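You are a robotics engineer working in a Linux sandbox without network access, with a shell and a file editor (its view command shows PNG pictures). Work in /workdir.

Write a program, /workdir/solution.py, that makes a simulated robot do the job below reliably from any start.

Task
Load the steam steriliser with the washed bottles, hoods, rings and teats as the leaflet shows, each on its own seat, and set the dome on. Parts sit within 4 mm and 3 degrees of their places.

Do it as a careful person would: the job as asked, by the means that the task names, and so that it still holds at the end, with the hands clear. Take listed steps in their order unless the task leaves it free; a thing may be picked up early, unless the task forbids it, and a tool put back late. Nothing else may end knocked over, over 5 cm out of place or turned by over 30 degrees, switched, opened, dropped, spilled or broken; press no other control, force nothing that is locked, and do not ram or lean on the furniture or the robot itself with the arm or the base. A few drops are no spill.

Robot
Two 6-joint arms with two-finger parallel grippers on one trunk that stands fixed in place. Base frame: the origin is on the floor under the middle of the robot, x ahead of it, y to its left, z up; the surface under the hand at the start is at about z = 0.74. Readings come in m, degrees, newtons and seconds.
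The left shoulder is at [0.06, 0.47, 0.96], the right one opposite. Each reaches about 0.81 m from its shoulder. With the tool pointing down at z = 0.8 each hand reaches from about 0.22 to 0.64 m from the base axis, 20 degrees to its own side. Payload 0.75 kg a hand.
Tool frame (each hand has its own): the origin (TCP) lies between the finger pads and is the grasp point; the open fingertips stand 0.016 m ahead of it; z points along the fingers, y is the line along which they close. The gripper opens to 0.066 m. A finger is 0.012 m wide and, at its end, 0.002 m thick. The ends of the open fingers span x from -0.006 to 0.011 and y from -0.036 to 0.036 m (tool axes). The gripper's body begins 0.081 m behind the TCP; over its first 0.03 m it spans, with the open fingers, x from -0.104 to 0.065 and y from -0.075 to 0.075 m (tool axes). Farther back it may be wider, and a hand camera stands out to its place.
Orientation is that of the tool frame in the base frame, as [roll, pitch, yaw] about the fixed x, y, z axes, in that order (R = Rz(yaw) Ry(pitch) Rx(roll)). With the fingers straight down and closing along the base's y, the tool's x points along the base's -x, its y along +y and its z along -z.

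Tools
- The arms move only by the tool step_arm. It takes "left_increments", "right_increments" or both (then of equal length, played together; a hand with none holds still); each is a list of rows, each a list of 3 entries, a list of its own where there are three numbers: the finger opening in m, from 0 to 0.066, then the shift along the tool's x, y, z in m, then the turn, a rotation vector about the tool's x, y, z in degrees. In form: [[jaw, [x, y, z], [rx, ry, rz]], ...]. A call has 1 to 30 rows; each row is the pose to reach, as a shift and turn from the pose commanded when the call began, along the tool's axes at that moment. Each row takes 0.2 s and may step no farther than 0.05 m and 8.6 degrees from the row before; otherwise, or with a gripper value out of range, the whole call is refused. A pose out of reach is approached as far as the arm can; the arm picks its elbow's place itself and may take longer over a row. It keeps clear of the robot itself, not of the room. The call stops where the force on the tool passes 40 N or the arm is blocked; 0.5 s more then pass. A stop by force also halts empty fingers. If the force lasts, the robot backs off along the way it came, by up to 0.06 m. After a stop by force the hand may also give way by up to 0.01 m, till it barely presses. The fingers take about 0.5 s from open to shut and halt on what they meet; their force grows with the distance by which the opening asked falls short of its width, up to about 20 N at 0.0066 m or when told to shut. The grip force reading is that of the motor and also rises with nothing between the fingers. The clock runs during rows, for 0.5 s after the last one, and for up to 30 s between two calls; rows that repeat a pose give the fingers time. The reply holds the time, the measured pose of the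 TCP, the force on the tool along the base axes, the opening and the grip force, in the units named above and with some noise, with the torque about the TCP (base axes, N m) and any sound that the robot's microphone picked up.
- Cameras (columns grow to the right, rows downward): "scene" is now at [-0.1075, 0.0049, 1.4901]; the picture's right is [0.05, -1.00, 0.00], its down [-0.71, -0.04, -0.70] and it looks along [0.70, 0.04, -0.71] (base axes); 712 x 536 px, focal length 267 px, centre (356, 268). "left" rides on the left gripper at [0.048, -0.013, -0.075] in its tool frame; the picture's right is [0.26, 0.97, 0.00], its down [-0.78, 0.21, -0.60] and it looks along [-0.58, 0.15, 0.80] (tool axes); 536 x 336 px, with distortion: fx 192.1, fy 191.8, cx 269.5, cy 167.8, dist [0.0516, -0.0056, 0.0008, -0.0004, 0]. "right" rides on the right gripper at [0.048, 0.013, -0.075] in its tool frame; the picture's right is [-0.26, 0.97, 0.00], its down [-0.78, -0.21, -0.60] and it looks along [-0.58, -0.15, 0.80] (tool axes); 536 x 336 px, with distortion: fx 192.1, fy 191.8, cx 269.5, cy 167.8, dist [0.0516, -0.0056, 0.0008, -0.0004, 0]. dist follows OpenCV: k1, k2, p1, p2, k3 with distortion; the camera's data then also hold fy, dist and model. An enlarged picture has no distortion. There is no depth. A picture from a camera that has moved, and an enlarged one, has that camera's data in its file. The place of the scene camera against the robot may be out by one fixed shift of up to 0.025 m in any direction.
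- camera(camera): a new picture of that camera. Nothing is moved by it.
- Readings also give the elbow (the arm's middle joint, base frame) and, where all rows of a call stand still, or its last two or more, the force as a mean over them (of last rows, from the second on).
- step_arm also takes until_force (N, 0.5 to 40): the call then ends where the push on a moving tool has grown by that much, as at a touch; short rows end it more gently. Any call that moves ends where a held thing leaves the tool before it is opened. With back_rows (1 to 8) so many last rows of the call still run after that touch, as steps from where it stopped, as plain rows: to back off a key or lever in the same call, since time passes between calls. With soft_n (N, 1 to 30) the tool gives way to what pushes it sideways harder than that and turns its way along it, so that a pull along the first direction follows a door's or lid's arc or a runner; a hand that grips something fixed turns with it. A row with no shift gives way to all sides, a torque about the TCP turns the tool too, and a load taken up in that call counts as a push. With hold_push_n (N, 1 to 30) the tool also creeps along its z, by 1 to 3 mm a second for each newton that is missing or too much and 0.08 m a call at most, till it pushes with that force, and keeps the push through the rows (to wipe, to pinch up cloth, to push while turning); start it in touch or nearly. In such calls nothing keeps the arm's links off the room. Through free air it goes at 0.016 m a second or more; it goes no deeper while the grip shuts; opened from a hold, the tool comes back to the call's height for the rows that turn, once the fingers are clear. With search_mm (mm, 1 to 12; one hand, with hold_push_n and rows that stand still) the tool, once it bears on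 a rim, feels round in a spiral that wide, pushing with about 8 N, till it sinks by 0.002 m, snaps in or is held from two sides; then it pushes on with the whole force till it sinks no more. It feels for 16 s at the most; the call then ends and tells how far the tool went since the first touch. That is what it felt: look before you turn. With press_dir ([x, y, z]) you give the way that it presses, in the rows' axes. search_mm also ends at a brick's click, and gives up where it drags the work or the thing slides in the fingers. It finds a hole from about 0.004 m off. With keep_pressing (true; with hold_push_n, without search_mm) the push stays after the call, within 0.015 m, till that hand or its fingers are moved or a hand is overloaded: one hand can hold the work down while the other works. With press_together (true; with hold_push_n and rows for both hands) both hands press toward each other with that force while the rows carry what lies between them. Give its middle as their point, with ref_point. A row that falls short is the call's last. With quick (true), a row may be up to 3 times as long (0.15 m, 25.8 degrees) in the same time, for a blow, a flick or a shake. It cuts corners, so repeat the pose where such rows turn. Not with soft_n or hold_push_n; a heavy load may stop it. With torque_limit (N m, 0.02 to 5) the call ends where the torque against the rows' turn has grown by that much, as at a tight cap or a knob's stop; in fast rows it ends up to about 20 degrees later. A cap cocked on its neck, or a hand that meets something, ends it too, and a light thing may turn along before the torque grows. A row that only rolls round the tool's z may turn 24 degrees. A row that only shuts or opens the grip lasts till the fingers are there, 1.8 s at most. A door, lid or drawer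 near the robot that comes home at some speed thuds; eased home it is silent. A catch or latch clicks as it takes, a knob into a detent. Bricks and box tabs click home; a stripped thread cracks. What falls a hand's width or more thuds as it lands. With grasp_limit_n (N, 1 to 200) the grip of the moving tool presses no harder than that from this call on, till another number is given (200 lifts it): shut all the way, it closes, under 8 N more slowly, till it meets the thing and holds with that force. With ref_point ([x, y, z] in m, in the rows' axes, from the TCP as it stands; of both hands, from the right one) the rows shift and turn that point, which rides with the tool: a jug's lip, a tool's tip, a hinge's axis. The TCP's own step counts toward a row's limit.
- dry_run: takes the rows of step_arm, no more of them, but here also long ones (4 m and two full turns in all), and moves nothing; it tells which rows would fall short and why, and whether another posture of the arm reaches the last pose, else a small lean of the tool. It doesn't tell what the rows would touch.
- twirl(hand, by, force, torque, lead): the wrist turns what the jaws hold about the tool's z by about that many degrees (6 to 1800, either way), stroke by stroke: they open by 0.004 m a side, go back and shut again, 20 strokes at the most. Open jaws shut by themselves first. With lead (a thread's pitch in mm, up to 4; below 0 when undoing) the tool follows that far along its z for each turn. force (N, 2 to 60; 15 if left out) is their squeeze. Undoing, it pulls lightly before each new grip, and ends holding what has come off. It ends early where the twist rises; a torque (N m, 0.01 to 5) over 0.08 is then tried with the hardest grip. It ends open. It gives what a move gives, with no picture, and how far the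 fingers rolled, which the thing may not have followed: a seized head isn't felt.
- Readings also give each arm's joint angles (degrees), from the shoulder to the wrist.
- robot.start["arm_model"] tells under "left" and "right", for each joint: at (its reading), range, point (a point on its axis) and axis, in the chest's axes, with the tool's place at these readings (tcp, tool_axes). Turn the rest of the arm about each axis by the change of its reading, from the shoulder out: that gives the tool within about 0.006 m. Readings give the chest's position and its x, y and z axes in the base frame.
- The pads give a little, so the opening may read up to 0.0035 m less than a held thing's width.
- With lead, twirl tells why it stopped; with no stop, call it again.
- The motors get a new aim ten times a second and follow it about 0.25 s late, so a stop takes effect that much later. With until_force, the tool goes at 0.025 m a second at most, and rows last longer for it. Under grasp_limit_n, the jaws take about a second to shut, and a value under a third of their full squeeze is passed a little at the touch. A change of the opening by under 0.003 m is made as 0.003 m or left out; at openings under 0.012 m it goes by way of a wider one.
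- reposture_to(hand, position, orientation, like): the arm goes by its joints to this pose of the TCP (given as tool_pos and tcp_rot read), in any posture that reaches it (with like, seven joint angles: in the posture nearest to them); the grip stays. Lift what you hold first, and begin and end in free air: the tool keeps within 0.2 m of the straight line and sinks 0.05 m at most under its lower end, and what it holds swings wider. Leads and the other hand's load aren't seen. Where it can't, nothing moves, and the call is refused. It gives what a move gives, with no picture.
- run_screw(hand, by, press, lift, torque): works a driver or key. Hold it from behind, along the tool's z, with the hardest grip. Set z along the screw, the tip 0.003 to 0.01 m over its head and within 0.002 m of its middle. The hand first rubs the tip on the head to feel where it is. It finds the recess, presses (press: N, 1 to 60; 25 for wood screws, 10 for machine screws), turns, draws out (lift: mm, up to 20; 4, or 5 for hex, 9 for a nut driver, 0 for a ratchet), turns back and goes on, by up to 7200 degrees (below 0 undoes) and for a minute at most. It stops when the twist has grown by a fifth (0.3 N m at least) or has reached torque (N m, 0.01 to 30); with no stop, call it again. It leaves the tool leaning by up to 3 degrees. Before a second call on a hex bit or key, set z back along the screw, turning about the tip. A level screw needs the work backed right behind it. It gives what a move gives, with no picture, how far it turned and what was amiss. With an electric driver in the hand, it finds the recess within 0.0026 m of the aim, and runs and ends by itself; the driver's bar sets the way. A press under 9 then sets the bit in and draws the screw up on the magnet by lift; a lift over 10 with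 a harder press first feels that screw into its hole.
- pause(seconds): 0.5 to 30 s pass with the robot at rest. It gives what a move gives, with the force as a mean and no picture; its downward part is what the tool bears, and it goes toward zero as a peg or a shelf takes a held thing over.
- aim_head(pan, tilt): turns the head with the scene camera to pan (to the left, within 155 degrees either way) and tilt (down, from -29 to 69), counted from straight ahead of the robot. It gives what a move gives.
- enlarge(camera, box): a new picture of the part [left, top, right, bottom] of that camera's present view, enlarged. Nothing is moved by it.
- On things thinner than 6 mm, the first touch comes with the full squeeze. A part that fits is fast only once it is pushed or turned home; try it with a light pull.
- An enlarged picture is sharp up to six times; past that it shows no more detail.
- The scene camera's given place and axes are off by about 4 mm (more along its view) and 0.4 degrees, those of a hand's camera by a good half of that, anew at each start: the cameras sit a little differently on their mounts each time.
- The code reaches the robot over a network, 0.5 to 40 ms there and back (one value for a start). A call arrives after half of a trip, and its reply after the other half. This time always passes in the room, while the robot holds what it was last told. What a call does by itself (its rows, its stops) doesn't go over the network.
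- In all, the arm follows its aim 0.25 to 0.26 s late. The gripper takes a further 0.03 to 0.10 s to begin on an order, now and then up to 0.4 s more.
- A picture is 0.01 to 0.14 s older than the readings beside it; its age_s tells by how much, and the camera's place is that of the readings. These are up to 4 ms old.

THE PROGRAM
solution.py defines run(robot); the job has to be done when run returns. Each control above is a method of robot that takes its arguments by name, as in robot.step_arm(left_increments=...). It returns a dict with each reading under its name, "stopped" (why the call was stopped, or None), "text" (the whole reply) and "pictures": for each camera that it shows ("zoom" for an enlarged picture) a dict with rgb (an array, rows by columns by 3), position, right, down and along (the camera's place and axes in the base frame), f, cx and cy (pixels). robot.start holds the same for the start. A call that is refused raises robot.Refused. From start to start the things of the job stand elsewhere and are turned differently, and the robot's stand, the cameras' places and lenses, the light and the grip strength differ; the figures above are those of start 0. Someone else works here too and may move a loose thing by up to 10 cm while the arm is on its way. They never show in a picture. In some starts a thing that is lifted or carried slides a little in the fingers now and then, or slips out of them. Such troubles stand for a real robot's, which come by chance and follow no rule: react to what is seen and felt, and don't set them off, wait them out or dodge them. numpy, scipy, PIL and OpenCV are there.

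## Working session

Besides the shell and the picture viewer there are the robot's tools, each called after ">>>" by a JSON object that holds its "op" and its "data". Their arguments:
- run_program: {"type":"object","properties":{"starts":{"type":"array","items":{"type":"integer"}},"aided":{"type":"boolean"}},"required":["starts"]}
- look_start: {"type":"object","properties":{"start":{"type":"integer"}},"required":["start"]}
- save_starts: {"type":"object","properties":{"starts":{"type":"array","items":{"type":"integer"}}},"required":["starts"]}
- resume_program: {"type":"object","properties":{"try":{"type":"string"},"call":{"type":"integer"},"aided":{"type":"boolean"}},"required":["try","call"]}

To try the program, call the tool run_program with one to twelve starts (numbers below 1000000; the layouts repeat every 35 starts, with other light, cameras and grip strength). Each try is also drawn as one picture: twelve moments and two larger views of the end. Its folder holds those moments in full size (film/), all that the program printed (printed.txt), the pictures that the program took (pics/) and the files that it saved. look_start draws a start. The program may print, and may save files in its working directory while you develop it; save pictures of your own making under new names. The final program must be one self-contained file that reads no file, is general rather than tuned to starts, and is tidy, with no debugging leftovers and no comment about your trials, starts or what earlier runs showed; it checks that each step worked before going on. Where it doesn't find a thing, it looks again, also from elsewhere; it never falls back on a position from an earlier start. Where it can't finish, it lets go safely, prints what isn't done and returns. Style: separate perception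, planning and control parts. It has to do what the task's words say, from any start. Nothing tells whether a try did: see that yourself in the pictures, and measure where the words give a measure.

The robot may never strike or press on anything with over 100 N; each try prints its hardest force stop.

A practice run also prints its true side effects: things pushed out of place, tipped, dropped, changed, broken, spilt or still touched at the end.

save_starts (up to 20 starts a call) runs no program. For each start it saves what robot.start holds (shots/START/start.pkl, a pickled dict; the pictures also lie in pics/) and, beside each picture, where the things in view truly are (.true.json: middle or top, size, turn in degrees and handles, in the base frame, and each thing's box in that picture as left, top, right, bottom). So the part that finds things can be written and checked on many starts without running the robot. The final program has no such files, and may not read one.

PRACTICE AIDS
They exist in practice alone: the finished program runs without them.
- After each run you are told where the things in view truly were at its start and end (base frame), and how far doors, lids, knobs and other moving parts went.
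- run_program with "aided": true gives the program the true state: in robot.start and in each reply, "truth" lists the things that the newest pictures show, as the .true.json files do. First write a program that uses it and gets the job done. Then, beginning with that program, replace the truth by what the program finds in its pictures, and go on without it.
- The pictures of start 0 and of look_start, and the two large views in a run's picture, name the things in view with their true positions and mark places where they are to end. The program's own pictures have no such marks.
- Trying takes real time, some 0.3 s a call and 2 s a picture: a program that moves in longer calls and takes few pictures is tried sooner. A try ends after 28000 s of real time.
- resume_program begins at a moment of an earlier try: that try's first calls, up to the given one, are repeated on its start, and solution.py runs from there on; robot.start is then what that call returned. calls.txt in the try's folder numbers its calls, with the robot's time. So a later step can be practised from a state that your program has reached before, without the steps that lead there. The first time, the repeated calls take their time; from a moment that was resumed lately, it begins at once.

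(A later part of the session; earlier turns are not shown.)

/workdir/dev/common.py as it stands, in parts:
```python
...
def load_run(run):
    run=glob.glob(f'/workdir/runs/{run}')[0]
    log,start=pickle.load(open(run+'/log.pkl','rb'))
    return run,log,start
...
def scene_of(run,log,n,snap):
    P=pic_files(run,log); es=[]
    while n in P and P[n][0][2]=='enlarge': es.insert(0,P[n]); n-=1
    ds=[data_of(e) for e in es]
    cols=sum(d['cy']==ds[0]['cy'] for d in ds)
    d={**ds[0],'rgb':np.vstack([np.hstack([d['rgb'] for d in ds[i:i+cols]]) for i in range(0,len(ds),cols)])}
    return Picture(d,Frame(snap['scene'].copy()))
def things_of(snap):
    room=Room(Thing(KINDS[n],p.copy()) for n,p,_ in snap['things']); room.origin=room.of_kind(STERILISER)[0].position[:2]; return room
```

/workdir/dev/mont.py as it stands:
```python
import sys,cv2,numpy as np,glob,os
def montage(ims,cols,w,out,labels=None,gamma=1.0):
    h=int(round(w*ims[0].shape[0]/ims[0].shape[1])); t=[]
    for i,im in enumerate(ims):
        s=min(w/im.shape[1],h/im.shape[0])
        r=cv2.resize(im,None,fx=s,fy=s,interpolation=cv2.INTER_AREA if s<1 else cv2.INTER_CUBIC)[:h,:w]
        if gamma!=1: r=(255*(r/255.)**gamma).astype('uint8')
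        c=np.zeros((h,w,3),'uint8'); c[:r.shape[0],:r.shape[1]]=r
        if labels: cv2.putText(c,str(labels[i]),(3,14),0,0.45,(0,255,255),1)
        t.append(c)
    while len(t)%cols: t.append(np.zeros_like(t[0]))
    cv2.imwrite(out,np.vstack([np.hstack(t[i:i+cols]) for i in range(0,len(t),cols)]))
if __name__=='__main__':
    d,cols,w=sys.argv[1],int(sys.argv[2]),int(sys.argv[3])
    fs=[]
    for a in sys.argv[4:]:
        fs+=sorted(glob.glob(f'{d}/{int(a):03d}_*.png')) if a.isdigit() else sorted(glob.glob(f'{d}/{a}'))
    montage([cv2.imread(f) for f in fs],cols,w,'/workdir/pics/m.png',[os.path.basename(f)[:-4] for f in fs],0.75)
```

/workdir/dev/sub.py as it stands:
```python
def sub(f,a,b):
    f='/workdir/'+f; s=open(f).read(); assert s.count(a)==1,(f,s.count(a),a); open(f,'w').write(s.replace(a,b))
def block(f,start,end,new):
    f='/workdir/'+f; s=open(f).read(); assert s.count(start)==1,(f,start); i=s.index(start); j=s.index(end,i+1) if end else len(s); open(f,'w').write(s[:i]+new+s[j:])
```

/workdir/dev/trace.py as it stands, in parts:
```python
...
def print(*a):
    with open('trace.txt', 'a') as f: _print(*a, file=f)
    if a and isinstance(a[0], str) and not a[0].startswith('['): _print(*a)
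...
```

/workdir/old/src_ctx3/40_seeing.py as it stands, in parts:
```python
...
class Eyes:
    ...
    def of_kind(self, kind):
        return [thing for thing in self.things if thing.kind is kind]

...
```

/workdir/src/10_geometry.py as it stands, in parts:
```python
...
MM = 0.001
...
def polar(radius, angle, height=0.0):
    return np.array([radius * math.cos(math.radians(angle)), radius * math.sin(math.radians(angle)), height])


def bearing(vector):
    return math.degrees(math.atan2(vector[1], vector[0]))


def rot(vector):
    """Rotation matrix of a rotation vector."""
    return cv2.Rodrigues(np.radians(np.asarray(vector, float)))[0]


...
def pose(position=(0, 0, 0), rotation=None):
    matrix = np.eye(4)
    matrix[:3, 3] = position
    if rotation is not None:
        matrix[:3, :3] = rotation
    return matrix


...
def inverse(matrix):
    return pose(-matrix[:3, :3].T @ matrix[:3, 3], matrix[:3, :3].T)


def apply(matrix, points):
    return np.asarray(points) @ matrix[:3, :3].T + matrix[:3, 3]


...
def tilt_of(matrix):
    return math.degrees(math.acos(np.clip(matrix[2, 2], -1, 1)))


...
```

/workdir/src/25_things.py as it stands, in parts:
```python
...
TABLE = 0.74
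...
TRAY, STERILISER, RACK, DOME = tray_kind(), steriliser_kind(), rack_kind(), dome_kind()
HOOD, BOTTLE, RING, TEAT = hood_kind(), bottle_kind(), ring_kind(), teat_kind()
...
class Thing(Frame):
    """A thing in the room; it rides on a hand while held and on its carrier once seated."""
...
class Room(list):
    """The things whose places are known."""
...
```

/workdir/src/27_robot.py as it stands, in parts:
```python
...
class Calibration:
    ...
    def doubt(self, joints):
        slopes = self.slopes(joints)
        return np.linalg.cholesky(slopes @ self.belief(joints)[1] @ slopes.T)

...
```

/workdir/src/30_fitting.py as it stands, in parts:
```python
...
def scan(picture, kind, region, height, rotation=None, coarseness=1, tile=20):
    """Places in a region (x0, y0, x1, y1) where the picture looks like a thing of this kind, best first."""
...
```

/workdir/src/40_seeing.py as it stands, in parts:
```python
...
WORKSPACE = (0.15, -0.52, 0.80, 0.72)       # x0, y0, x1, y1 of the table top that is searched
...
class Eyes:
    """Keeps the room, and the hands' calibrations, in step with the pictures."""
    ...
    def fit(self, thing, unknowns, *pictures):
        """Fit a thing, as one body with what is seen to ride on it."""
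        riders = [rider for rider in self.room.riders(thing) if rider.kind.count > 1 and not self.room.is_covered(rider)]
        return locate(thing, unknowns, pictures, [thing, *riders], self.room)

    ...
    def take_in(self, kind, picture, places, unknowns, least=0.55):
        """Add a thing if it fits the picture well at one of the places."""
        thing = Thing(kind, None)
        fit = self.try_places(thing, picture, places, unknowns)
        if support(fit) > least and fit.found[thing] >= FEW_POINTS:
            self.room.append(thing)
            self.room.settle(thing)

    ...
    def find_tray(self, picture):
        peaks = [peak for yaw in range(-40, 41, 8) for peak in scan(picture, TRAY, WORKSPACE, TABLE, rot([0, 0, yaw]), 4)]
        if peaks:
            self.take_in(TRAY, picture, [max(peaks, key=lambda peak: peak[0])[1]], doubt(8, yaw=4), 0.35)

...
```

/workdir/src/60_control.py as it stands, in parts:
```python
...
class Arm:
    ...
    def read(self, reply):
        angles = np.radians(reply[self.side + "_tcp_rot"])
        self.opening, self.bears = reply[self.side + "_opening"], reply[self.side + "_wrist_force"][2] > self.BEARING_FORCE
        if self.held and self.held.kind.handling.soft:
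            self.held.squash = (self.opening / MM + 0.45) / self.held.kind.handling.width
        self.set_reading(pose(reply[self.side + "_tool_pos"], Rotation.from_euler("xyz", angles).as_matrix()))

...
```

>>> {"op": "run_program", "data": {"starts": [231,145,146,147,148,149]}}

```text
start 231: the program ran to its end; ended at 932 s after 777 calls; force stops 0; side effects: none; picture: runs/047_start231/film.png
truly, at the start (base frame, m): steam steriliser middle [0.526, 0.05, 0.832], turned -90.0 degrees; purple washed hood middle [0.561, 0.466, 0.767], turned -90.0 degrees; purple washed ring middle [0.487, 0.466, 0.754], turned -90.0 degrees; purple washed bottle middle [0.643, 0.392, 0.79], turned 90.0 degrees; amber teat middle [0.419, 0.466, 0.765], turned -90.0 degrees; purple washed hood middle [0.561, 0.392, 0.767], turned -90.0 degrees; purple washed ring middle [0.487, 0.392, 0.754], turned -90.0 degrees; amber teat middle [0.419, 0.392, 0.765], turned -90.0 degrees; purple washed bottle middle [0.643, 0.466, 0.79], turned 90.0 degrees; purple washed bottle middle [0.643, 0.318, 0.79], turned 90.0 degrees; purple washed hood middle [0.561, 0.318, 0.767], turned -90.0 degrees; purple washed ring middle [0.487, 0.318, 0.754], turned -90.0 degrees; upper rack middle [0.436, -0.175, 0.762], turned -88.0 degrees; amber teat middle [0.419, 0.318, 0.765], turned -90.0 degrees; purple washed bottle middle [0.643, 0.244, 0.79], turned 90.0 degrees; purple washed hood middle [0.561, 0.244, 0.767], turned -90.0 degrees
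truly, at the end (base frame, m): steam steriliser middle [0.526, 0.05, 0.832], turned -90.0 degrees; purple washed ring middle [0.589, 0.05, 0.912], turned -85.0 degrees; amber teat middle [0.48, 0.004, 0.925], turned -91.0 degrees; purple washed hood middle [0.527, -0.021, 0.823], turned -56.0 degrees; purple washed ring middle [0.527, -0.013, 0.912], turned -15.0 degrees; amber teat middle [0.572, 0.003, 0.925], turned -124.0 degrees; purple washed bottle middle [0.476, -0.001, 0.846], turned 115.0 degrees; purple washed ring middle [0.526, 0.113, 0.912], turned -86.0 degrees; upper rack middle [0.526, 0.05, 0.921], turned 0.0 degrees; amber teat middle [0.571, 0.095, 0.925], turned -145.0 degrees; purple washed bottle middle [0.476, 0.1, 0.846], turned 79.0 degrees; purple washed hood middle [0.454, 0.05, 0.823], turned -41.0 degrees; steriliser dome middle [0.528, 0.049, 0.893], turned -53.0 degrees; purple washed ring middle [0.463, 0.051, 0.912], turned -60.0 degrees; amber teat middle [0.479, 0.096, 0.925], turned -21.0 degrees
Setback: a loose thing is not seen where it was, and may be in the way.
The steriliser is loaded and its dome is on.
END [777 931s] real 1057

start 145: the program ran to its end; ended at 884 s after 690 calls; force stops 0; side effects: none; picture: runs/047_start145/film.png
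truly, at the start (base frame, m): steam steriliser middle [0.476, 0.1, 0.832], turned -90.0 degrees; purple washed hood middle [0.506, 0.508, 0.767], turned -90.0 degrees; purple washed ring middle [0.432, 0.507, 0.754], turned -90.0 degrees; purple washed bottle middle [0.588, 0.434, 0.79], turned 90.0 degrees; amber teat middle [0.364, 0.507, 0.765], turned -90.0 degrees; purple washed hood middle [0.506, 0.434, 0.767], turned -90.0 degrees; purple washed ring middle [0.432, 0.433, 0.754], turned -90.0 degrees; amber teat middle [0.364, 0.433, 0.765], turned -90.0 degrees; purple washed bottle middle [0.588, 0.508, 0.79], turned 90.0 degrees; purple washed bottle middle [0.588, 0.36, 0.79], turned 90.0 degrees; purple washed hood middle [0.506, 0.36, 0.767], turned -90.0 degrees; purple washed ring middle [0.432, 0.359, 0.754], turned -90.0 degrees; upper rack middle [0.39, -0.14, 0.762], turned -89.0 degrees; amber teat middle [0.364, 0.359, 0.765], turned -90.0 degrees; purple washed bottle middle [0.589, 0.286, 0.79], turned 90.0 degrees; purple washed hood middle [0.507, 0.286, 0.767], turned -90.0 degrees
truly, at the end (base frame, m): steam steriliser middle [0.476, 0.1, 0.832], turned -90.0 degrees; purple washed ring middle [0.413, 0.099, 0.912], turned 171.0 degrees; amber teat middle [0.43, 0.146, 0.925], turned -65.0 degrees; purple washed hood middle [0.477, 0.029, 0.823], turned -55.0 degrees; purple washed ring middle [0.475, 0.163, 0.912], turned -160.0 degrees; amber teat middle [0.521, 0.145, 0.925], turned -165.0 degrees; purple washed bottle middle [0.425, 0.049, 0.846], turned 130.0 degrees; purple washed ring middle [0.538, 0.099, 0.912], turned -81.0 degrees; upper rack middle [0.475, 0.1, 0.921], turned -91.0 degrees; amber teat middle [0.521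, 0.053, 0.925], turned -125.0 degrees; purple washed bottle middle [0.425, 0.151, 0.846], turned 80.0 degrees; purple washed hood middle [0.405, 0.1, 0.823], turned -35.0 degrees; steriliser dome middle [0.477, 0.099, 0.893], turned -58.0 degrees; purple washed ring middle [0.475, 0.038, 0.912], turned 39.0 degrees; amber teat middle [0.429, 0.053, 0.925], turned -94.0 degrees; drying tray middle [0.476, 0.396, 0.757], turned -90.0 degrees
The steriliser is loaded and its dome is on.
END [690 883s] real 990

start 146: the program ran to its end; ended at 892 s after 742 calls; force stops 0; side effects: none; picture: runs/047_start146/film.png
truly, at the start (base frame, m): steam steriliser middle [0.476, 0.1, 0.832], turned -90.0 degrees; purple washed hood middle [0.511, 0.516, 0.767], turned -90.0 degrees; purple washed ring middle [0.437, 0.516, 0.754], turned -90.0 degrees; purple washed bottle middle [0.593, 0.442, 0.79], turned 90.0 degrees; amber teat middle [0.369, 0.516, 0.765], turned -90.0 degrees; purple washed hood middle [0.511, 0.442, 0.767], turned -90.0 degrees; purple washed ring middle [0.437, 0.442, 0.754], turned -90.0 degrees; amber teat middle [0.369, 0.442, 0.765], turned -90.0 degrees; purple washed bottle middle [0.593, 0.516, 0.79], turned 90.0 degrees; purple washed bottle middle [0.593, 0.368, 0.79], turned 90.0 degrees; purple washed hood middle [0.511, 0.368, 0.767], turned -90.0 degrees; purple washed ring middle [0.437, 0.368, 0.754], turned -90.0 degrees; upper rack middle [0.386, -0.123, 0.762], turned -90.0 degrees; amber teat middle [0.369, 0.368, 0.765], turned -90.0 degrees; purple washed bottle middle [0.593, 0.294, 0.79], turned 90.0 degrees; purple washed hood middle [0.511, 0.294, 0.767], turned -90.0 degrees
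truly, at the end (base frame, m): steam steriliser middle [0.476, 0.1, 0.832], turned -90.0 degrees; purple washed ring middle [0.413, 0.1, 0.912], turned 171.0 degrees; amber teat middle [0.43, 0.145, 0.925], turned -73.0 degrees; purple washed hood middle [0.477, 0.028, 0.823], turned -42.0 degrees; purple washed ring middle [0.474, 0.163, 0.912], turned -159.0 degrees; amber teat middle [0.52, 0.147, 0.925], turned -100.0 degrees; purple washed bottle middle [0.425, 0.05, 0.846], turned 121.0 degrees; purple washed ring middle [0.478, 0.037, 0.912], turned 31.0 degrees; upper rack middle [0.476, 0.1, 0.921], turned -89.0 degrees; amber teat middle [0.524, 0.055, 0.925], turned -84.0 degrees; purple washed bottle middle [0.425, 0.15, 0.846], turned 80.0 degrees; purple washed hood middle [0.405, 0.101, 0.823], turned -40.0 degrees; steriliser dome middle [0.476, 0.102, 0.893], turned -62.0 degrees; purple washed ring middle [0.539, 0.1, 0.912], turned -79.0 degrees; amber teat middle [0.431, 0.053, 0.925], turned -99.0 degrees
Setback: a loose thing is not seen where it was, and may be in the way.
The steriliser is loaded and its dome is on.
END [742 892s] real 1027

start 147: the program ran to its end; ended at 926 s after 701 calls; force stops 0; side effects: none; picture: runs/047_start147/film.png
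truly, at the start (base frame, m): steam steriliser middle [0.376, 0.1, 0.832], turned -90.0 degrees; purple washed hood middle [0.411, 0.516, 0.767], turned -90.0 degrees; purple washed ring middle [0.337, 0.516, 0.754], turned -90.0 degrees; purple washed bottle middle [0.493, 0.442, 0.79], turned 90.0 degrees; amber teat middle [0.269, 0.516, 0.765], turned -90.0 degrees; purple washed hood middle [0.411, 0.442, 0.767], turned -90.0 degrees; purple washed ring middle [0.337, 0.442, 0.754], turned -90.0 degrees; amber teat middle [0.269, 0.442, 0.765], turned -90.0 degrees; purple washed bottle middle [0.493, 0.516, 0.79], turned 90.0 degrees; purple washed bottle middle [0.493, 0.368, 0.79], turned 90.0 degrees; purple washed hood middle [0.411, 0.368, 0.767], turned -90.0 degrees; purple washed ring middle [0.337, 0.368, 0.754], turned -90.0 degrees; upper rack middle [0.287, -0.138, 0.762], turned -85.0 degrees; amber teat middle [0.269, 0.368, 0.765], turned -90.0 degrees; purple washed bottle middle [0.493, 0.294, 0.79], turned 90.0 degrees; purple washed hood middle [0.411, 0.294, 0.767], turned -90.0 degrees
truly, at the end (base frame, m): steam steriliser middle [0.376, 0.1, 0.832], turned -90.0 degrees; purple washed hood middle [0.377, 0.029, 0.823], turned -164.0 degrees; purple washed ring middle [0.376, 0.165, 0.912], turned -109.0 degrees; amber teat middle [0.329, 0.146, 0.925], turned 119.0 degrees; purple washed ring middle [0.375, 0.038, 0.912], turned -80.0 degrees; amber teat middle [0.422, 0.055, 0.925], turned -59.0 degrees; purple washed bottle middle [0.325, 0.048, 0.846], turned 131.0 degrees; purple washed bottle middle [0.325, 0.151, 0.846], turned 60.0 degrees; purple washed hood middle [0.305, 0.099, 0.823], turned -44.0 degrees; purple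 washed ring middle [0.438, 0.1, 0.912], turned -100.0 degrees; upper rack middle [0.376, 0.1, 0.921], turned -90.0 degrees; amber teat middle [0.329, 0.055, 0.925], turned -110.0 degrees; purple washed hood middle [0.377, 0.171, 0.823], turned -130.0 degrees; steriliser dome middle [0.376, 0.101, 0.893], turned -86.0 degrees; purple washed ring middle [0.312, 0.101, 0.912], turned -98.0 degrees; amber teat middle [0.421, 0.147, 0.925], turned -105.0 degrees
Setback: the left arm was stopped: stopped in row 7 (left hand): the held thing left the tool; the commanded pose is now the measured one.
Setback: the left arm was stopped: stopped in row 6 (left hand): the held thing left the tool; the commanded pose is now the measured one.
The steriliser is loaded and its dome is on.
NOTE 30 stopped in row 7 (left hand): the held thing left the tool; the commanded pose is now the measured one []
NOTE 60 stopped in row 6 (left hand): the held thing left the tool; the commanded pose is now the measured one []
END [701 926s] real 1075

start 148: the program ran to its end; ended at 890 s after 712 calls; force stops 0; side effects: none; picture: runs/047_start148/film.png
truly, at the start (base frame, m): steam steriliser middle [0.426, 0.15, 0.832], turned -90.0 degrees; purple washed hood middle [0.461, 0.556, 0.767], turned -91.0 degrees; purple washed ring middle [0.382, 0.576, 0.754], turned -126.0 degrees; purple washed bottle middle [0.542, 0.481, 0.79], turned 89.0 degrees; amber teat middle [0.319, 0.557, 0.765], turned -91.0 degrees; purple washed hood middle [0.46, 0.482, 0.767], turned -91.0 degrees; purple washed ring middle [0.386, 0.483, 0.754], turned -91.0 degrees; amber teat middle [0.318, 0.483, 0.765], turned -91.0 degrees; purple washed bottle middle [0.543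, 0.555, 0.79], turned 89.0 degrees; purple washed bottle middle [0.541, 0.407, 0.79], turned 89.0 degrees; purple washed hood middle [0.459, 0.408, 0.767], turned -91.0 degrees; purple washed ring middle [0.385, 0.409, 0.754], turned -91.0 degrees; upper rack middle [0.346, -0.085, 0.762], turned -90.0 degrees; amber teat middle [0.317, 0.409, 0.765], turned -91.0 degrees; purple washed bottle middle [0.541, 0.333, 0.79], turned 89.0 degrees; purple washed hood middle [0.459, 0.334, 0.767], turned -91.0 degrees
truly, at the end (base frame, m): steam steriliser middle [0.426, 0.15, 0.832], turned -90.0 degrees; purple washed ring middle [0.364, 0.15, 0.912], turned -90.0 degrees; purple washed bottle middle [0.376, 0.101, 0.846], turned 130.0 degrees; amber teat middle [0.38, 0.196, 0.925], turned -80.0 degrees; purple washed hood middle [0.427, 0.077, 0.823], turned 15.0 degrees; purple washed ring middle [0.49, 0.151, 0.912], turned -100.0 degrees; amber teat middle [0.473, 0.105, 0.925], turned -55.0 degrees; purple washed bottle middle [0.374, 0.201, 0.846], turned 65.0 degrees; purple washed ring middle [0.426, 0.089, 0.912], turned -164.0 degrees; upper rack middle [0.426, 0.151, 0.921], turned -89.0 degrees; amber teat middle [0.472, 0.197, 0.925], turned -121.0 degrees; purple washed hood middle [0.354, 0.15, 0.823], turned -35.0 degrees; steriliser dome middle [0.425, 0.15, 0.893], turned -60.0 degrees; purple washed ring middle [0.425, 0.215, 0.912], turned -84.0 degrees; amber teat middle [0.381, 0.105, 0.925], turned -109.0 degrees; drying tray middle [0.428, 0.445, 0.757], turned -91.0 degrees
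Setback: a loose thing is not seen where it was, and may be in the way.
The steriliser is loaded and its dome is on.
END [712 890s] real 1018

start 149: the program ran to its end; ended at 950 s after 746 calls; force stops 0; side effects: none; picture: runs/047_start149/film.png
truly, at the start (base frame, m): steam steriliser middle [0.476, 0.1, 0.832], turned -90.0 degrees; purple washed hood middle [0.515, 0.517, 0.767], turned -87.0 degrees; purple washed ring middle [0.441, 0.513, 0.754], turned -87.0 degrees; purple washed bottle middle [0.6, 0.447, 0.79], turned 93.0 degrees; amber teat middle [0.373, 0.509, 0.765], turned -87.0 degrees; purple washed hood middle [0.518, 0.443, 0.767], turned -87.0 degrees; purple washed ring middle [0.445, 0.439, 0.754], turned -87.0 degrees; amber teat middle [0.377, 0.436, 0.765], turned -87.0 degrees; purple washed bottle middle [0.596, 0.521, 0.79], turned 93.0 degrees; purple washed bottle middle [0.604, 0.373, 0.79], turned 93.0 degrees; purple washed hood middle [0.522, 0.369, 0.767], turned -87.0 degrees; purple washed ring middle [0.448, 0.365, 0.754], turned -87.0 degrees; upper rack middle [0.385, -0.124, 0.762], turned -88.0 degrees; amber teat middle [0.38, 0.362, 0.765], turned -87.0 degrees; purple washed bottle middle [0.608, 0.299, 0.79], turned 93.0 degrees; purple washed hood middle [0.526, 0.295, 0.767], turned -87.0 degrees
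truly, at the end (base frame, m): steam steriliser middle [0.476, 0.1, 0.832], turned -90.0 degrees; purple washed ring middle [0.412, 0.1, 0.912], turned 168.0 degrees; amber teat middle [0.43, 0.146, 0.925], turned -72.0 degrees; purple washed hood middle [0.476, 0.029, 0.823], turned -52.0 degrees; purple washed ring middle [0.476, 0.164, 0.912], turned -157.0 degrees; amber teat middle [0.522, 0.145, 0.925], turned -148.0 degrees; purple washed bottle middle [0.426, 0.048, 0.846], turned 132.0 degrees; purple washed ring middle [0.476, 0.038, 0.912], turned 32.0 degrees; upper rack middle [0.476, 0.101, 0.921], turned -90.0 degrees; amber teat middle [0.521, 0.055, 0.925], turned -122.0 degrees; purple washed bottle middle [0.424, 0.152, 0.846], turned 72.0 degrees; purple washed hood middle [0.405, 0.1, 0.823], turned -38.0 degrees; steriliser dome middle [0.477, 0.1, 0.893], turned -68.0 degrees; purple washed ring middle [0.539, 0.1, 0.912], turned -84.0 degrees; amber teat middle [0.43, 0.054, 0.925], turned -102.0 degrees
Setback: a loose thing is not seen where it was, and may be in the way.
The steriliser is loaded and its dome is on.
END [746 950s] real 1100
```

```bash
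cd /workdir && for d in runs/047*; do echo "== $d"; grep -E -A3 "SETBACK" $d/trace.txt | grep -E "SETBACK|SURVEY" | python3 -c "
import sys,re
for l in sys.stdin:
    if 'SURVEY' in l:
        p=l.strip().split('|'); print('   survey',p[0].split()[3],[p[i-1] for i,x in enumerate(p) if x=='GONE'],[x for x in p if 'ASKEW' in x])
    else: print(l.strip()[:100])
"; grep -E "REPLANNED|LOWER|ASKEW|Traceback" $d/trace.txt | grep -v SURVEY | cut -c1-130; grep -c SLID $d/trace.txt; done; grep -E "^\[(2[2-9]|3[0-9]|4[0-2]) " runs/047_start147/trace.txt | cut -c1-150
```

```text
== runs/047_start145
0
== runs/047_start146
[47 82s] SETBACK a loose thing is not seen where it was, and may be in the way
   survey 20 ['hoo 0.00/0.02 0.0'] []
0
== runs/047_start147
[30 62s] SETBACK the left arm was stopped: stopped in row 7 (left hand): the held thing left the too
[60 103s] SETBACK the left arm was stopped: stopped in row 6 (left hand): the held thing left the to
2
== runs/047_start148
[175 255s] SETBACK a loose thing is not seen where it was, and may be in the way
   survey 20 [] []
0
== runs/047_start149
[674 878s] SETBACK a loose thing is not seen where it was, and may be in the way
   survey 20 ['dom 0.02/0.04 0.0'] []
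[302 418s] LOWER FAILED
0
== runs/047_start231
[404 523s] SETBACK a loose thing is not seen where it was, and may be in the way
   survey 20 ['rin 0.00/0.00 0.0'] []
1
[22 47s]   bring 1 calls, z 38.1 left (-0.5 0.6 -0.8 -0.0 0.2 -0.1) F [-4.2, -0.2, 1.9] jaw 61.1
[23 49s]   jaw 0 {'grasp_limit_n': 10} -> 0.0482 8.3
[25 50s]   orient l True sup 0.64 n 107 chi 0.5 (-0.0 -0.2 0.0 -0.0 0.0 -0.0) sd (0.2 0.2 0.2 0.1 0.2 0.1)
[25 50s]   inhand hood True SLID sup 0.56 chi 0.7 (-0.6 0.1 -0.1 -0.0 -0.2 0.0) sup 0.72 chi 0.7 (-0.7 0.2 2.4 -0.2 3.8 0.0) n 34 sq 1.000
[26 50s]   carrier ste 0.89/0.89 0.0 (0.0 0.0 0.0 0.0 0.0 -0.0)
[28 59s]   travel l True sigma 5.6 left (-2.1 -1.2 -128.6 -1.1 1.2 -0.6)
[29 59s]   carrier ste 0.88/0.88 0.0 (-0.0 -0.0 0.0 0.0 0.0 -0.0)
[30 62s] SETBACK the left arm was stopped: stopped in row 7 (left hand): the held thing left the tool; the commanded pose is now the measured one
[31 63s]   jaw 0.061 {} -> 0.0613 0.2
[33 71s]   travel l True sigma 4.7 left (2.5 1.0 8.1 1.9 0.1 0.1)
[41 71s] SURVEY 20 ste 0.83/0.83 0.0|tra 0.69/0.69 0.2|dom 0.95/0.95 0.0|rac 0.76/0.76 0.0|rin 0.95/0.95 0.0|rin 0.96/0.96 0.0|rin 0.95/0.95 0.0|rin 0
[41 71s] PICK hood left tilt 10 yaws -40 -160 (0.423 0.454 0.744) -> (0.460 0.112 0.800)
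[42 81s]   travel l True sigma 2.8 left (-2.0 3.0 -48.8 0.4 0.2 0.3)
```

```bash
cd /workdir && for f in $(grep -l "left the tool" runs/0[2-4]*/trace.txt); do awk -v f=$(dirname $f | cut -d/ -f2) '/PICK/{k=$4" "$6" "$7; n=$1; last=""} /jaw 0 /{g=$0; sub(/.*-> /,"",g)} /SLID/{last=last" S"} /SETBACK.*left the tool/{print f,k,"pick",n,"at",$1,$2,"row",$12,"grip",g,last}' $f; done; grep -E "^\[(4[1-9]|5[0-9]|6[0-9]|7[0-2]) " runs/047_start147/trace.txt | grep -E "PICK|inhand|travel|jaw|SURV" | cut -c1-150
```

```text
028_start52 dome tilt 44 pick [522 at [532 702s] row 20 grip 0.0312 20.0 
029_start77 hood tilt 20 pick [45 at [64 99s] row 11 grip 0.0483 9.4 
031_start85 rack tilt 37 pick [263 at [277 386s] row 7 grip 0.0231 32.0 
031_start88 hood tilt 37 pick [85 at [103 151s] row 4 grip 0.0481 8.7 
034_start91 dome tilt 30 pick [569 at [580 771s] row 11 grip 0.0306 25.8 
038_start90 ring tilt 10 pick [550 at [565 762s] row 27 grip 0.0443 9.9 
038_start93 ring tilt 0 pick [509 at [523 728s] row 24 grip 0.0443 9.6 
046_start140 hood tilt 50 pick [43 at [56 103s] row 6 grip 0.0477 9.7 
046_start141 hood tilt 59 pick [445 at [459 729s] row 9 grip 0.0491 9.3 
047_start147 hood tilt 0 pick [12 at [30 62s] row 7 grip 0.0482 8.3  S
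047_start147 hood tilt 10 pick [41 at [60 103s] row 6 grip 0.0482 8.2 
[41 71s] SURVEY 20 ste 0.83/0.83 0.0|tra 0.69/0.69 0.2|dom 0.95/0.95 0.0|rac 0.76/0.76 0.0|rin 0.95/0.95 0.0|rin 0.96/0.96 0.0|rin 0.95/0.95 0.0|rin 0
[41 71s] PICK hood left tilt 10 yaws -40 -160 (0.423 0.454 0.744) -> (0.460 0.112 0.800)
[42 81s]   travel l True sigma 2.8 left (-2.0 3.0 -48.8 0.4 0.2 0.3)
[44 83s]   travel l True sigma 1.0 left (-2.0 6.3 -23.5 0.0 0.0 0.9)
[46 85s]   travel l True sigma 1.2 left (-1.3 2.9 -42.7 0.4 -0.2 -0.5)
[48 86s]   bring 1 calls, z 80.5 left (0.2 1.1 -0.7 0.2 0.3 0.3) F [4.6, 0.8, -2.6] jaw 61.3
[52 91s]   bring 4 calls, z 38.4 left (-0.3 1.5 -0.8 0.3 0.0 0.0) F [4.2, -0.8, -3.5] jaw 61.3
[54 92s]   bring 1 calls, z 38.4 left (0.6 -0.0 0.5 -0.1 0.1 -0.1) F [-3.2, -0.2, 1.6] jaw 61.3
[55 94s]   jaw 0 {'grasp_limit_n': 10} -> 0.0482 8.2
[57 96s]   inhand hood True  sup 0.71 chi 0.7 (-0.0 -0.4 -0.1 0.2 0.5 -0.0) sup 0.78 chi 0.6 (0.1 -0.4 1.4 1.2 2.8 -0.2) n 38 sq 1.000
[61 104s]   jaw 0.061 {} -> 0.0613 0.0
[62 110s]   travel l True sigma 3.5 left (5.2 -7.7 0.4 -1.6 -0.4 -2.5)
[70 110s] SURVEY 19 ste 0.87/0.87 0.0|tra 0.64/0.64 0.1|dom 0.95/0.95 0.0|rac 0.76/0.77 0.0|rin 0.93/0.93 0.0|rin 0.98/0.98 0.0|rin 0.95/0.95 0.0|rin 
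[71 127s]   travel l True sigma 1.7 left (-2.0 -0.5 -55.2 -0.5 0.8 -0.1)
```

```bash
cd /workdir && grep -E "PICK|SURVEY|REST" runs/047_start147/trace.txt | cut -c1-110 | head -14; grep -E "^\[(29[0-9]|30[0-9]|31[0-5]) " runs/047_start149/trace.txt | grep -vE "orient" | cut -c1-170 | head -20
```

```text
[10 10s] SURVEY 20 
[12 28s] PICK hood left tilt 0 yaws 35 -65 (0.423 0.528 0.744) -> (0.389 0.040 0.800)
[41 71s] SURVEY 20 ste 0.83/0.83 0.0|tra 0.69/0.69 0.2|dom 0.95/0.95 0.0|rac 0.76/0.76 0.0|rin 0.95/0.95 0.0|r
[41 71s] PICK hood left tilt 10 yaws -40 -160 (0.423 0.454 0.744) -> (0.460 0.112 0.800)
[70 110s] SURVEY 19 ste 0.87/0.87 0.0|tra 0.64/0.64 0.1|dom 0.95/0.95 0.0|rac 0.76/0.77 0.0|rin 0.93/0.93 0.0|
[74 129s] PICK hood left tilt 37 yaws 88 -95 (0.464 0.268 0.751) -> (0.460 0.112 0.800)
[102 175s] REST hood  level 0.86 askew 0.88 n 42 (1.4 0.3 0.1 0.0) askew (1.4 0.1 0.9 0.0) sd 0.8
[103 177s] PICK hood left tilt 37 yaws -45 0 (0.423 0.380 0.744) -> (0.318 0.112 0.800)
[130 216s] REST hood  level 0.86 askew 0.86 n 44 (0.7 0.5 0.3 0.0) askew (0.6 0.3 1.5 0.0) sd 0.7
[131 218s] PICK hood left tilt 37 yaws -50 -90 (0.424 0.306 0.744) -> (0.389 0.183 0.800)
[160 255s] REST hood  level 0.75 askew 0.75 n 44 (1.2 0.3 0.1 0.0) askew (0.8 0.1 1.1 0.0) sd 0.7
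[170 263s] SURVEY 20 ste 0.86/0.86 0.0|tra 0.69/0.67 0.1|dom 0.95/0.95 0.0|rac 0.77/0.77 0.0|rin 0.93/0.94 0.0
[170 263s] PICK bottle left tilt 10 yaws -60 -30 (0.510 0.308 0.740) -> (0.440 0.061 0.800)
[218 319s] REST bottle  level 0.64 askew 0.67 n 76 (0.6 0.0 0.4 0.0) askew (2.1 0.9 1.1 0.0) sd 0.4
[290 407s]   carrier ste 0.85/0.85 0.2 (0.1 -0.2 0.0 0.0 0.0 0.0)
[291 408s]   travel l True sigma 1.1 left (1.1 0.7 -39.6 0.1 -0.1 0.0)
[292 408s]   inhand rack True  sup 0.69 chi 0.4 (-0.1 0.0 0.2 -0.2 -0.1 -0.0) sup 0.69 chi 0.1 (-0.1 0.0 0.2 -0.2 -0.1 -0.0) n 291 sq 1.000
[292 408s] PUT rack  grip error (0.7 -0.1 -0.4 0.1 0.5 0.0)
[293 410s]   bring 1 calls, z 197.9 left (0.2 -1.4 1.1 0.1 -0.1 0.1) F [0.7, 0.0, 0.4] jaw 23.2
[297 414s]   bring 4 calls, z 192.2 left (1.6 0.0 1.2 -0.2 -0.5 0.0) F [-0.3, -0.8, -5.1] jaw 23.2
[298 414s]   inhand rack True  sup 0.69 chi 0.4 (-0.1 0.1 0.2 -0.1 -0.1 0.0) sup 0.70 chi 0.1 (-0.1 0.1 0.3 -0.1 -0.1 0.0) n 291 sq 1.000
[299 415s]   bring 1 calls, z 192.2 left (0.1 0.8 -0.2 -0.0 -0.1 0.1) F [4.5, -3.2, -2.8] jaw 23.2
[300 415s]   inhand rack True  sup 0.70 chi 0.4 (-0.1 0.1 0.2 -0.1 -0.1 0.0) sup 0.70 chi 0.1 (-0.1 0.1 0.2 -0.1 -0.1 0.0) n 291 sq 1.000
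[301 418s]   bring 1 calls, z 170.2 left (-2.3 1.7 -10.8 1.0 -0.2 -0.8) F [-1.2, 3.1, 12.8] jaw 23.2
[302 418s]   inhand rack True  sup 0.70 chi 0.5 (0.1 -0.1 0.0 0.0 0.4 -0.1) sup 0.70 chi 0.1 (0.1 -0.1 0.0 0.0 0.5 -0.1) n 293 sq 1.000
[302 418s] LOWER FAILED
[303 419s]   travel l True sigma 1.1 left (0.0 -1.6 -32.8 -0.7 0.2 0.5)
[304 419s]   inhand rack True  sup 0.70 chi 0.5 (0.1 -0.1 0.0 0.0 0.4 -0.1) sup 0.70 chi 0.1 (0.1 -0.1 0.0 0.0 0.4 -0.1) n 293 sq 1.000
[304 419s] PUT rack  grip error (0.9 -0.2 -0.6 0.3 1.0 -0.1)
[305 420s]   bring 1 calls, z 191.0 left (-1.0 0.6 -0.5 0.2 0.3 -0.0) F [8.8, -5.3, -0.9] jaw 23.2
[309 424s]   bring 4 calls, z 192.2 left (1.0 0.9 1.6 -0.0 -0.0 0.2) F [3.4, -1.9, -3.7] jaw 23.2
[310 424s]   inhand rack True  sup 0.70 chi 0.6 (0.1 -0.1 0.0 0.1 0.5 -0.1) sup 0.69 chi 0.1 (0.1 -0.0 0.0 0.1 0.5 -0.1) n 293 sq 1.000
[313 427s]   bring 3 calls, z 192.2 left (0.1 -0.1 0.2 -0.0 0.0 -0.1) F [-3.6, 2.7, 0.2] jaw 23.2
[314 427s]   inhand rack True  sup 0.71 chi 0.5 (0.1 -0.1 0.0 0.0 0.4 -0.1) sup 0.71 chi 0.1 (0.1 -0.1 0.1 0.0 0.5 -0.1) n 293 sq 1.000
```

```bash
cd /workdir && grep -E "SURVEY" runs/047_start147/trace.txt | head -4 | tr '|' '\n' | grep -E "bot|SURV" | cut -c1-80 | tr '\n' ';'; echo; grep -E "^\[(17[0-9]|18[0-9]|19[0-9]|20[0-9]|21[0-8]) " runs/047_start147/trace.txt | grep -vE "orient|SURVEY" | cut -c1-150 | head -32
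```

```text
[10 10s] SURVEY 20 ;[41 71s] SURVEY 20 ste 0.83/0.83 0.0;bot 0.85/0.84 0.3;bot 0.85/0.84 0.2;bot 0.81/0.81 0.3;bot 0.81/0.83 0.3;[70 110s] SURVEY 19 ste 0.87/0.87 0.0;bot 0.85/0.85 0.1;bot 0.86/0.86 0.0;bot 0.80/0.78 0.1;bot 0.73/0.73 0.1;[170 263s] SURVEY 20 ste 0.86/0.86 0.0;bot 0.83/0.82 0.0;bot 0.84/0.84 0.0;bot 0.79/0.77 0.0;bot 0.82/0.83 0.1;
[170 263s] PICK bottle left tilt 10 yaws -60 -30 (0.510 0.308 0.740) -> (0.440 0.061 0.800)
[171 272s]   travel l True sigma 1.2 left (0.1 5.5 -15.3 -0.3 0.3 0.4)
[173 274s]   travel l True sigma 0.7 left (1.1 4.8 -10.7 0.1 0.1 0.9)
[174 274s]   refit bottle   True sup 0.72 n 68 chi 0.6 (0.1 -1.4 0.3 0.0 0.0 0.0) sd (0.4 0.4 0.7)
[175 276s]   travel l True sigma 0.9 left (0.2 -3.6 -30.7 -0.5 0.1 -0.3)
[177 277s]   bring 1 calls, z 120.2 left (-1.5 0.9 0.1 0.4 0.1 0.1) F [-5.3, 1.6, 0.8] jaw 64.7
[180 281s]   bring 3 calls, z 88.7 left (0.8 0.6 1.1 -0.0 0.0 0.2) F [6.2, -1.9, -2.7] jaw 64.7
[181 281s]   refit bottle   True sup 0.73 n 58 chi 1.0 (-1.2 0.5 0.4 0.0 0.0 0.0) sd (0.2 0.2 0.6)
[182 283s]   jaw 0 {'grasp_limit_n': 12} -> 0.0519 9.9
[184 286s]   inhand bottle True  sup 0.80 chi 1.1 (0.1 -0.9 -0.2 1.0 0.2 -0.2) sup 0.78 chi 0.6 (-0.2 -1.3 -2.9 1.1 -0.5 -0.2) n 74 sq 1.000
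[185 286s]   carrier ste 0.88/0.88 0.1 (0.1 0.0 0.0 0.0 0.0 -0.0)
[186 291s]   travel l True sigma 1.4 left (-0.9 -1.2 -127.3 -0.4 0.0 -0.3)
[187 291s]   carrier ste 0.88/0.88 0.0 (-0.0 -0.0 0.0 0.0 0.0 -0.0)
[188 293s]   travel l True sigma 1.4 left (-0.3 -0.3 -62.5 -0.0 0.1 -0.1)
[189 293s]   inhand bottle True  sup 0.69 chi 0.7 (-0.2 0.2 0.0 0.1 -0.3 -0.0) sup 0.67 chi 0.4 (-0.3 0.1 -2.1 0.1 -0.7 0.0) n 74 sq 1.000
[189 293s] PUT bottle  grip error (0.4 -0.2 -0.9 0.4 -0.2 -0.2)
[191 296s]   bring 2 calls, z 122.5 left (-0.4 -1.3 -0.1 -0.1 0.2 0.1) F [8.2, -10.3, 0.1] jaw 51.6
[194 299s]   bring 3 calls, z 118.2 left (-1.2 -0.3 -0.3 -0.0 0.1 0.1) F [-6.3, 8.7, -1.5] jaw 51.6
[195 299s]   inhand bottle True  sup 0.73 chi 0.7 (-0.1 0.2 0.0 0.1 -0.3 -0.0) sup 0.71 chi 0.4 (-0.2 0.2 -2.0 0.0 -0.7 0.0) n 74 sq 1.000
[199 304s]   bring 4 calls, z 76.2 left (-0.1 1.3 0.2 0.3 -0.0 -0.1) F [7.9, -8.8, -0.3] jaw 51.6
[200 304s]   inhand bottle True  sup 0.76 chi 1.0 (-0.1 -1.0 -0.0 0.9 -0.3 -0.2) sup 0.74 chi 0.6 (-0.5 -1.5 -2.4 1.0 -0.9 -0.2) n 74 sq 1.000
[204 309s]   bring 4 calls, z 76.2 left (0.4 -1.4 0.2 -0.3 -0.0 -0.0) F [0.6, 0.5, -2.9] jaw 51.6
[205 309s]   inhand bottle True  sup 0.73 chi 0.7 (-0.1 0.1 0.0 0.2 -0.3 -0.0) sup 0.73 chi 0.4 (-0.1 0.2 -1.9 -0.0 -0.6 0.0) n 74 sq 1.000
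[206 310s]   bring 1 calls, z 76.2 left (-0.5 0.8 -0.9 0.3 -0.0 -0.1) F [6.5, -8.8, -0.1] jaw 51.6
[207 310s]   inhand bottle True  sup 0.76 chi 0.9 (-0.1 -0.9 0.0 0.8 -0.3 -0.1) sup 0.72 chi 0.5 (-0.4 -1.5 -2.2 1.0 -0.8 -0.2) n 74 sq 1.000
[208 311s]   bring 1 calls, z 76.2 left (0.3 -0.7 0.4 -0.1 -0.2 -0.1) F [-6.2, 6.9, -0.7] jaw 51.6
[209 311s]   inhand bottle True  sup 0.72 chi 0.7 (0.0 0.1 0.0 0.2 -0.2 -0.0) sup 0.73 chi 0.5 (-0.2 -1.1 -2.0 0.8 -0.7 -0.1) n 74 sq 1.000
[213 316s]   bring 4 calls, z 62.2 left (0.6 -0.3 2.0 0.1 -0.2 -0.0) F [-1.4, 3.1, 0.9] jaw 51.6
[214 316s]   inhand bottle True  sup 0.70 chi 1.3 (-1.3 -0.1 0.3 0.3 -1.2 -0.0) sup 0.71 chi 0.5 (-1.8 -1.2 -1.6 0.9 -1.8 -0.2) n 74 sq 1.000
[215 317s]   bring 1 calls, z 62.2 left (0.6 0.6 -0.2 0.0 0.1 0.3) F [-5.5, 8.8, -0.9] jaw 51.6
[216 317s]   inhand bottle True  sup 0.68 chi 1.4 (-1.3 -0.8 0.3 0.7 -1.2 -0.1) sup 0.70 chi 0.5 (-1.8 -1.2 -1.4 0.9 -1.8 -0.2) n 73 sq 1.000
[217 319s]   jaw 0.065 {} -> 0.0646 0.1
```

```bash
cd /workdir && cat > /tmp/q.py <<'E'
exec(open('/workdir/dev/common.py').read())
run,log,start=load_run('047_start147')
for e in [e for e in log if e[0]=='state' and e[2]=='survey'][:4]:
    print(e[1],[(n[:3],np.round(p[:3,3],4).tolist(),round(tilt_of(p),1),round(bearing(p[:3,0]))) for n,p,_ in e[3]['things'] if n in('bottle','tray')])
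E
python3 /tmp/q.py; grep -h PICK runs/0{35,36,37,38,47}*/trace.txt | grep -E "bottle|hood|ring|teat" | awk '{print $4,$13}' | sort | uniq -c
```

```text
10 [('tra', [0.3423, 0.4168, 0.74], 0.0, 0), ('bot', [0.5091, 0.5312, 0.74], 0.0, 0), ('bot', [0.5094, 0.4567, 0.74], 0.0, 0), ('bot', [0.5095, 0.3822, 0.74], 0.0, 0), ('bot', [0.5097, 0.3078, 0.74], 0.0, 0)]
41 [('tra', [0.3424, 0.4166, 0.74], 0.0, 0), ('bot', [0.5089, 0.531, 0.74], 0.0, 0), ('bot', [0.5093, 0.4566, 0.74], 0.0, 0), ('bot', [0.5093, 0.3821, 0.74], 0.0, 0), ('bot', [0.5096, 0.3075, 0.74], 0.0, 0)]
70 [('tra', [0.3424, 0.4166, 0.74], 0.0, 0), ('bot', [0.5088, 0.531, 0.74], 0.0, 0), ('bot', [0.5093, 0.4565, 0.74], 0.0, 0), ('bot', [0.5093, 0.3821, 0.74], 0.0, 0), ('bot', [0.5096, 0.3076, 0.74], 0.0, 0)]
170 [('tra', [0.3425, 0.4166, 0.74], 0.0, 0), ('bot', [0.5088, 0.5309, 0.74], 0.0, 0), ('bot', [0.5093, 0.4565, 0.74], 0.0, 0), ('bot', [0.5092, 0.3821, 0.74], 0.0, 0), ('bot', [0.5096, 0.3075, 0.74], 0.0, 0)]
      9 bottle 0.740)
    100 bottle 0.744)
    115 hood 0.744)
      1 hood 0.751)
      8 ring 0.740)
    107 ring 0.744)
     99 teat 0.744)
```

```bash
cd /workdir && cat > /tmp/q.py <<'E'
exec(open('/workdir/dev/common.py').read())
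for d in sorted(glob.glob('runs/03[4-9]*')+glob.glob('runs/04[0-2,5-7]*')):
    try: run,log,start=load_run(os.path.basename(d))
    except Exception: continue
    e=[e for e in log if e[0]=='state' and e[2]=='survey'][0]; T=e[3]['things']
    tr=[p for n,p,_ in T if n=='tray']
    if not tr: print(d,'no tray'); continue
    b=np.median([apply(inverse(tr[0]),p[:3,3]) for n,p,_ in T if n=='bottle'],0)*1000
    if abs(b[0]-112)>4 or abs(b[1])>4: print(d,e[1],b.round(0),tr[0][:2,3])
E
python3 /tmp/q.py; ls -d runs/03[4-9]* runs/04[0-2,5-7]* | wc -l; python3 - <<'E'
import cv2
im=cv2.imread('/workdir/runs/047_start147/s010.jpg'); cv2.imwrite('/workdir/pics/m.png',cv2.resize(im[:, :1500],None,fx=.7,fy=.7,interpolation=cv2.INTER_AREA))
E
```

```text
runs/038_start93 10 [168.   2.   0.] [0.3337 0.4038]
runs/039_start94 14 [168.   3.   0.] [0.3216 0.4502]
runs/040_start112 8 [167.   2.   0.] [0.3431 0.412 ]
runs/047_start147 10 [167.   2.   0.] [0.3423 0.4168]
53
```

View /workdir/pics/m.png

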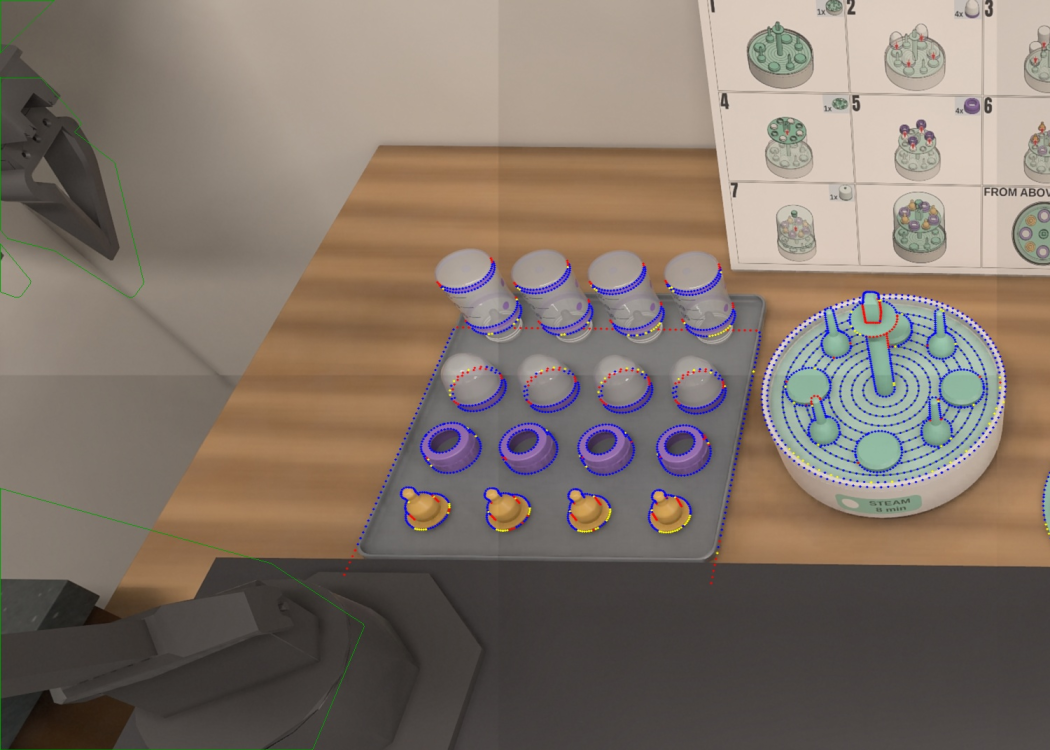

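```bash
cd /workdir && cat > /tmp/e8.py <<'E'
exec(open('/workdir/dev/sub.py').read())
block('src/40_seeing.py','    def find_tray','    def level_scene_camera','''    def find_tray(self, picture):
        """Add the tray where most of its edge is found; two of its sides alone would fit anywhere along their length."""
        peaks = [peak for yaw in range(-40, 41, 8) for peak in scan(picture, TRAY, WORKSPACE, TABLE, rot([0, 0, yaw]), 4)]
        if peaks:
            rough, unknowns = max(peaks, key=lambda peak: peak[0])[1], doubt(8, yaw=4)
            places = [rough @ pose(polar(shift * MM, way)) for way in (0, 90) for shift in range(-90, 91, 30)]
            fits = [self.fit(Thing(TRAY, place), unknowns, picture) for place in places]
            self.take_in(TRAY, picture, [max(fits, key=lambda fit: sum(fit.found.values())).local], unknowns, 0.35)

''')
E
python3 /tmp/e8.py; cat > dev/o17.py <<'E'
exec(open('/workdir/dev/common.py').read())
ds=sorted(glob.glob('runs/03[4-9]*')+glob.glob('runs/04[0-2,5-7]*'))[int(sys.argv[1])::2]; out=[]
for d in ds:
    run,log,start=load_run(os.path.basename(d))
    e=[e for e in log if e[0]=='state' and e[2]=='survey'][0]; pic=scene_of(run,log,e[1],e[3]); full=things_of(e[3])
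    room=Room(full.of_kind(STERILISER)); room.origin=full.origin
    E=Eyes.__new__(Eyes); E.room=room; t0=time.time(); E.find_tray(pic)
    if len(room)<2: out.append(d[5:]+' NONE'); continue
    b=np.median([apply(inverse(room[1].place),t.position) for t in full.of_kind(BOTTLE)],0)*1000
    out.append('%.0f,%.0f'%(b[0],b[1]))
print(' '.join(out),'%.1fs'%(time.time()-t0))
E
(python3 dev/o17.py 0 > /tmp/a.txt 2>&1 & python3 dev/o17.py 1 > /tmp/b.txt 2>&1; wait); cat /tmp/a.txt /tmp/b.txt
```

```text
112,-0 112,-0 112,-1 111,-0 112,-0 109,-2 113,-1 112,0 112,-0 112,0 112,-0 112,-0 112,0 112,-0 112,-1 112,-0 112,-2 112,-0 112,-0 112,-0 113,-0 112,-2 112,-0 113,-1 112,-0 112,-0 112,-0 2.0s
113,-1 113,-1 112,-2 112,-0 112,-0 112,-0 113,-1 112,-0 112,-2 112,-0 112,-1 115,2 115,3 112,-0 114,0 113,-2 112,-0 112,-0 112,-0 112,-0 112,-0 112,-1 112,-0 112,-0 116,2 112,-0 2.0s
```

```bash
cd /workdir && cp -r src old/src_ctx13e && (timeout 560 python3 dev/p3.py 0.526,0.1 0.526,0.15 0.526,0.0 0.476,0.0 > /tmp/a.txt 2>&1 & timeout 560 python3 dev/p3.py 0.326,0.1 0.426,0.2 0.426,0.0 0.476,0.2 0.376,0.0 > /tmp/b.txt 2>&1; wait); cat /tmp/a.txt /tmp/b.txt
```

```text
0.526 0.1 hoL56 hoL50 hoL30 hoL30 boL30 boL30 boL30 boL20 raR20 raL37 riL44 riL44 riL10 riL10 teL30 teL20 teL20 teL0 doR30 doL50
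0.526 0.15 hoL56 hoL50 hoL30 hoL30 boL30 boL30 boL30 boL20 raL37 riL37 riL30 riL10 riL10 teL37 teL10 teL10 teL0 doR37 doL37
0.526 0.0 hoL59 hoL59 hoL30 hoL30 BO! boL44 boL44 boL30 raR50 riL56 riL56 riL20 riL20 teL44 teL37 teL37 teL20 doR56
0.476 0.0 hoL56 hoL50 hoL30 hoL30 boL44 boL37 boL37 boL20 raR44 riL50 riL50 riL10 riL20 teL37 teL30 teL20 teL10 doR50
0.326 0.1 hoL20 hoL20 hoL30 hoL37 boL10 boL10 boL20 boL20 raL20 riL0 riL0 riL10 riL0 teL20 teL20 teL30 teL37 doR50
0.426 0.2 hoL20 hoL30 hoL30 hoL30 boL10 boL0 boL20 boL20 raL20 riL0 riL0 riL0 riL10 teL0 teL0 teL0 teL0 doR20 doL20
0.426 0.0 hoL56 hoL44 hoL20 hoL20 boL37 boL30 boL30 boL20 raR30 riL44 riL37 riL10 riL10 teR44 teL20 teL20 teL0 doR44
0.476 0.2 hoL0 hoL20 hoL30 hoL30 boL10 boL10 boL20 boL20 raL20 riL0 riL0 riL0 riL10 teL10 teL0 teL0 teL0 doR30 doL30
0.376 0.0 hoL56 hoL44 hoL37 hoL30 boL30 boL30 boL20 boL20 raR20 riL37 riL30 riL10 riL10 teL37 teL20 teL10 teL0 doR37
```

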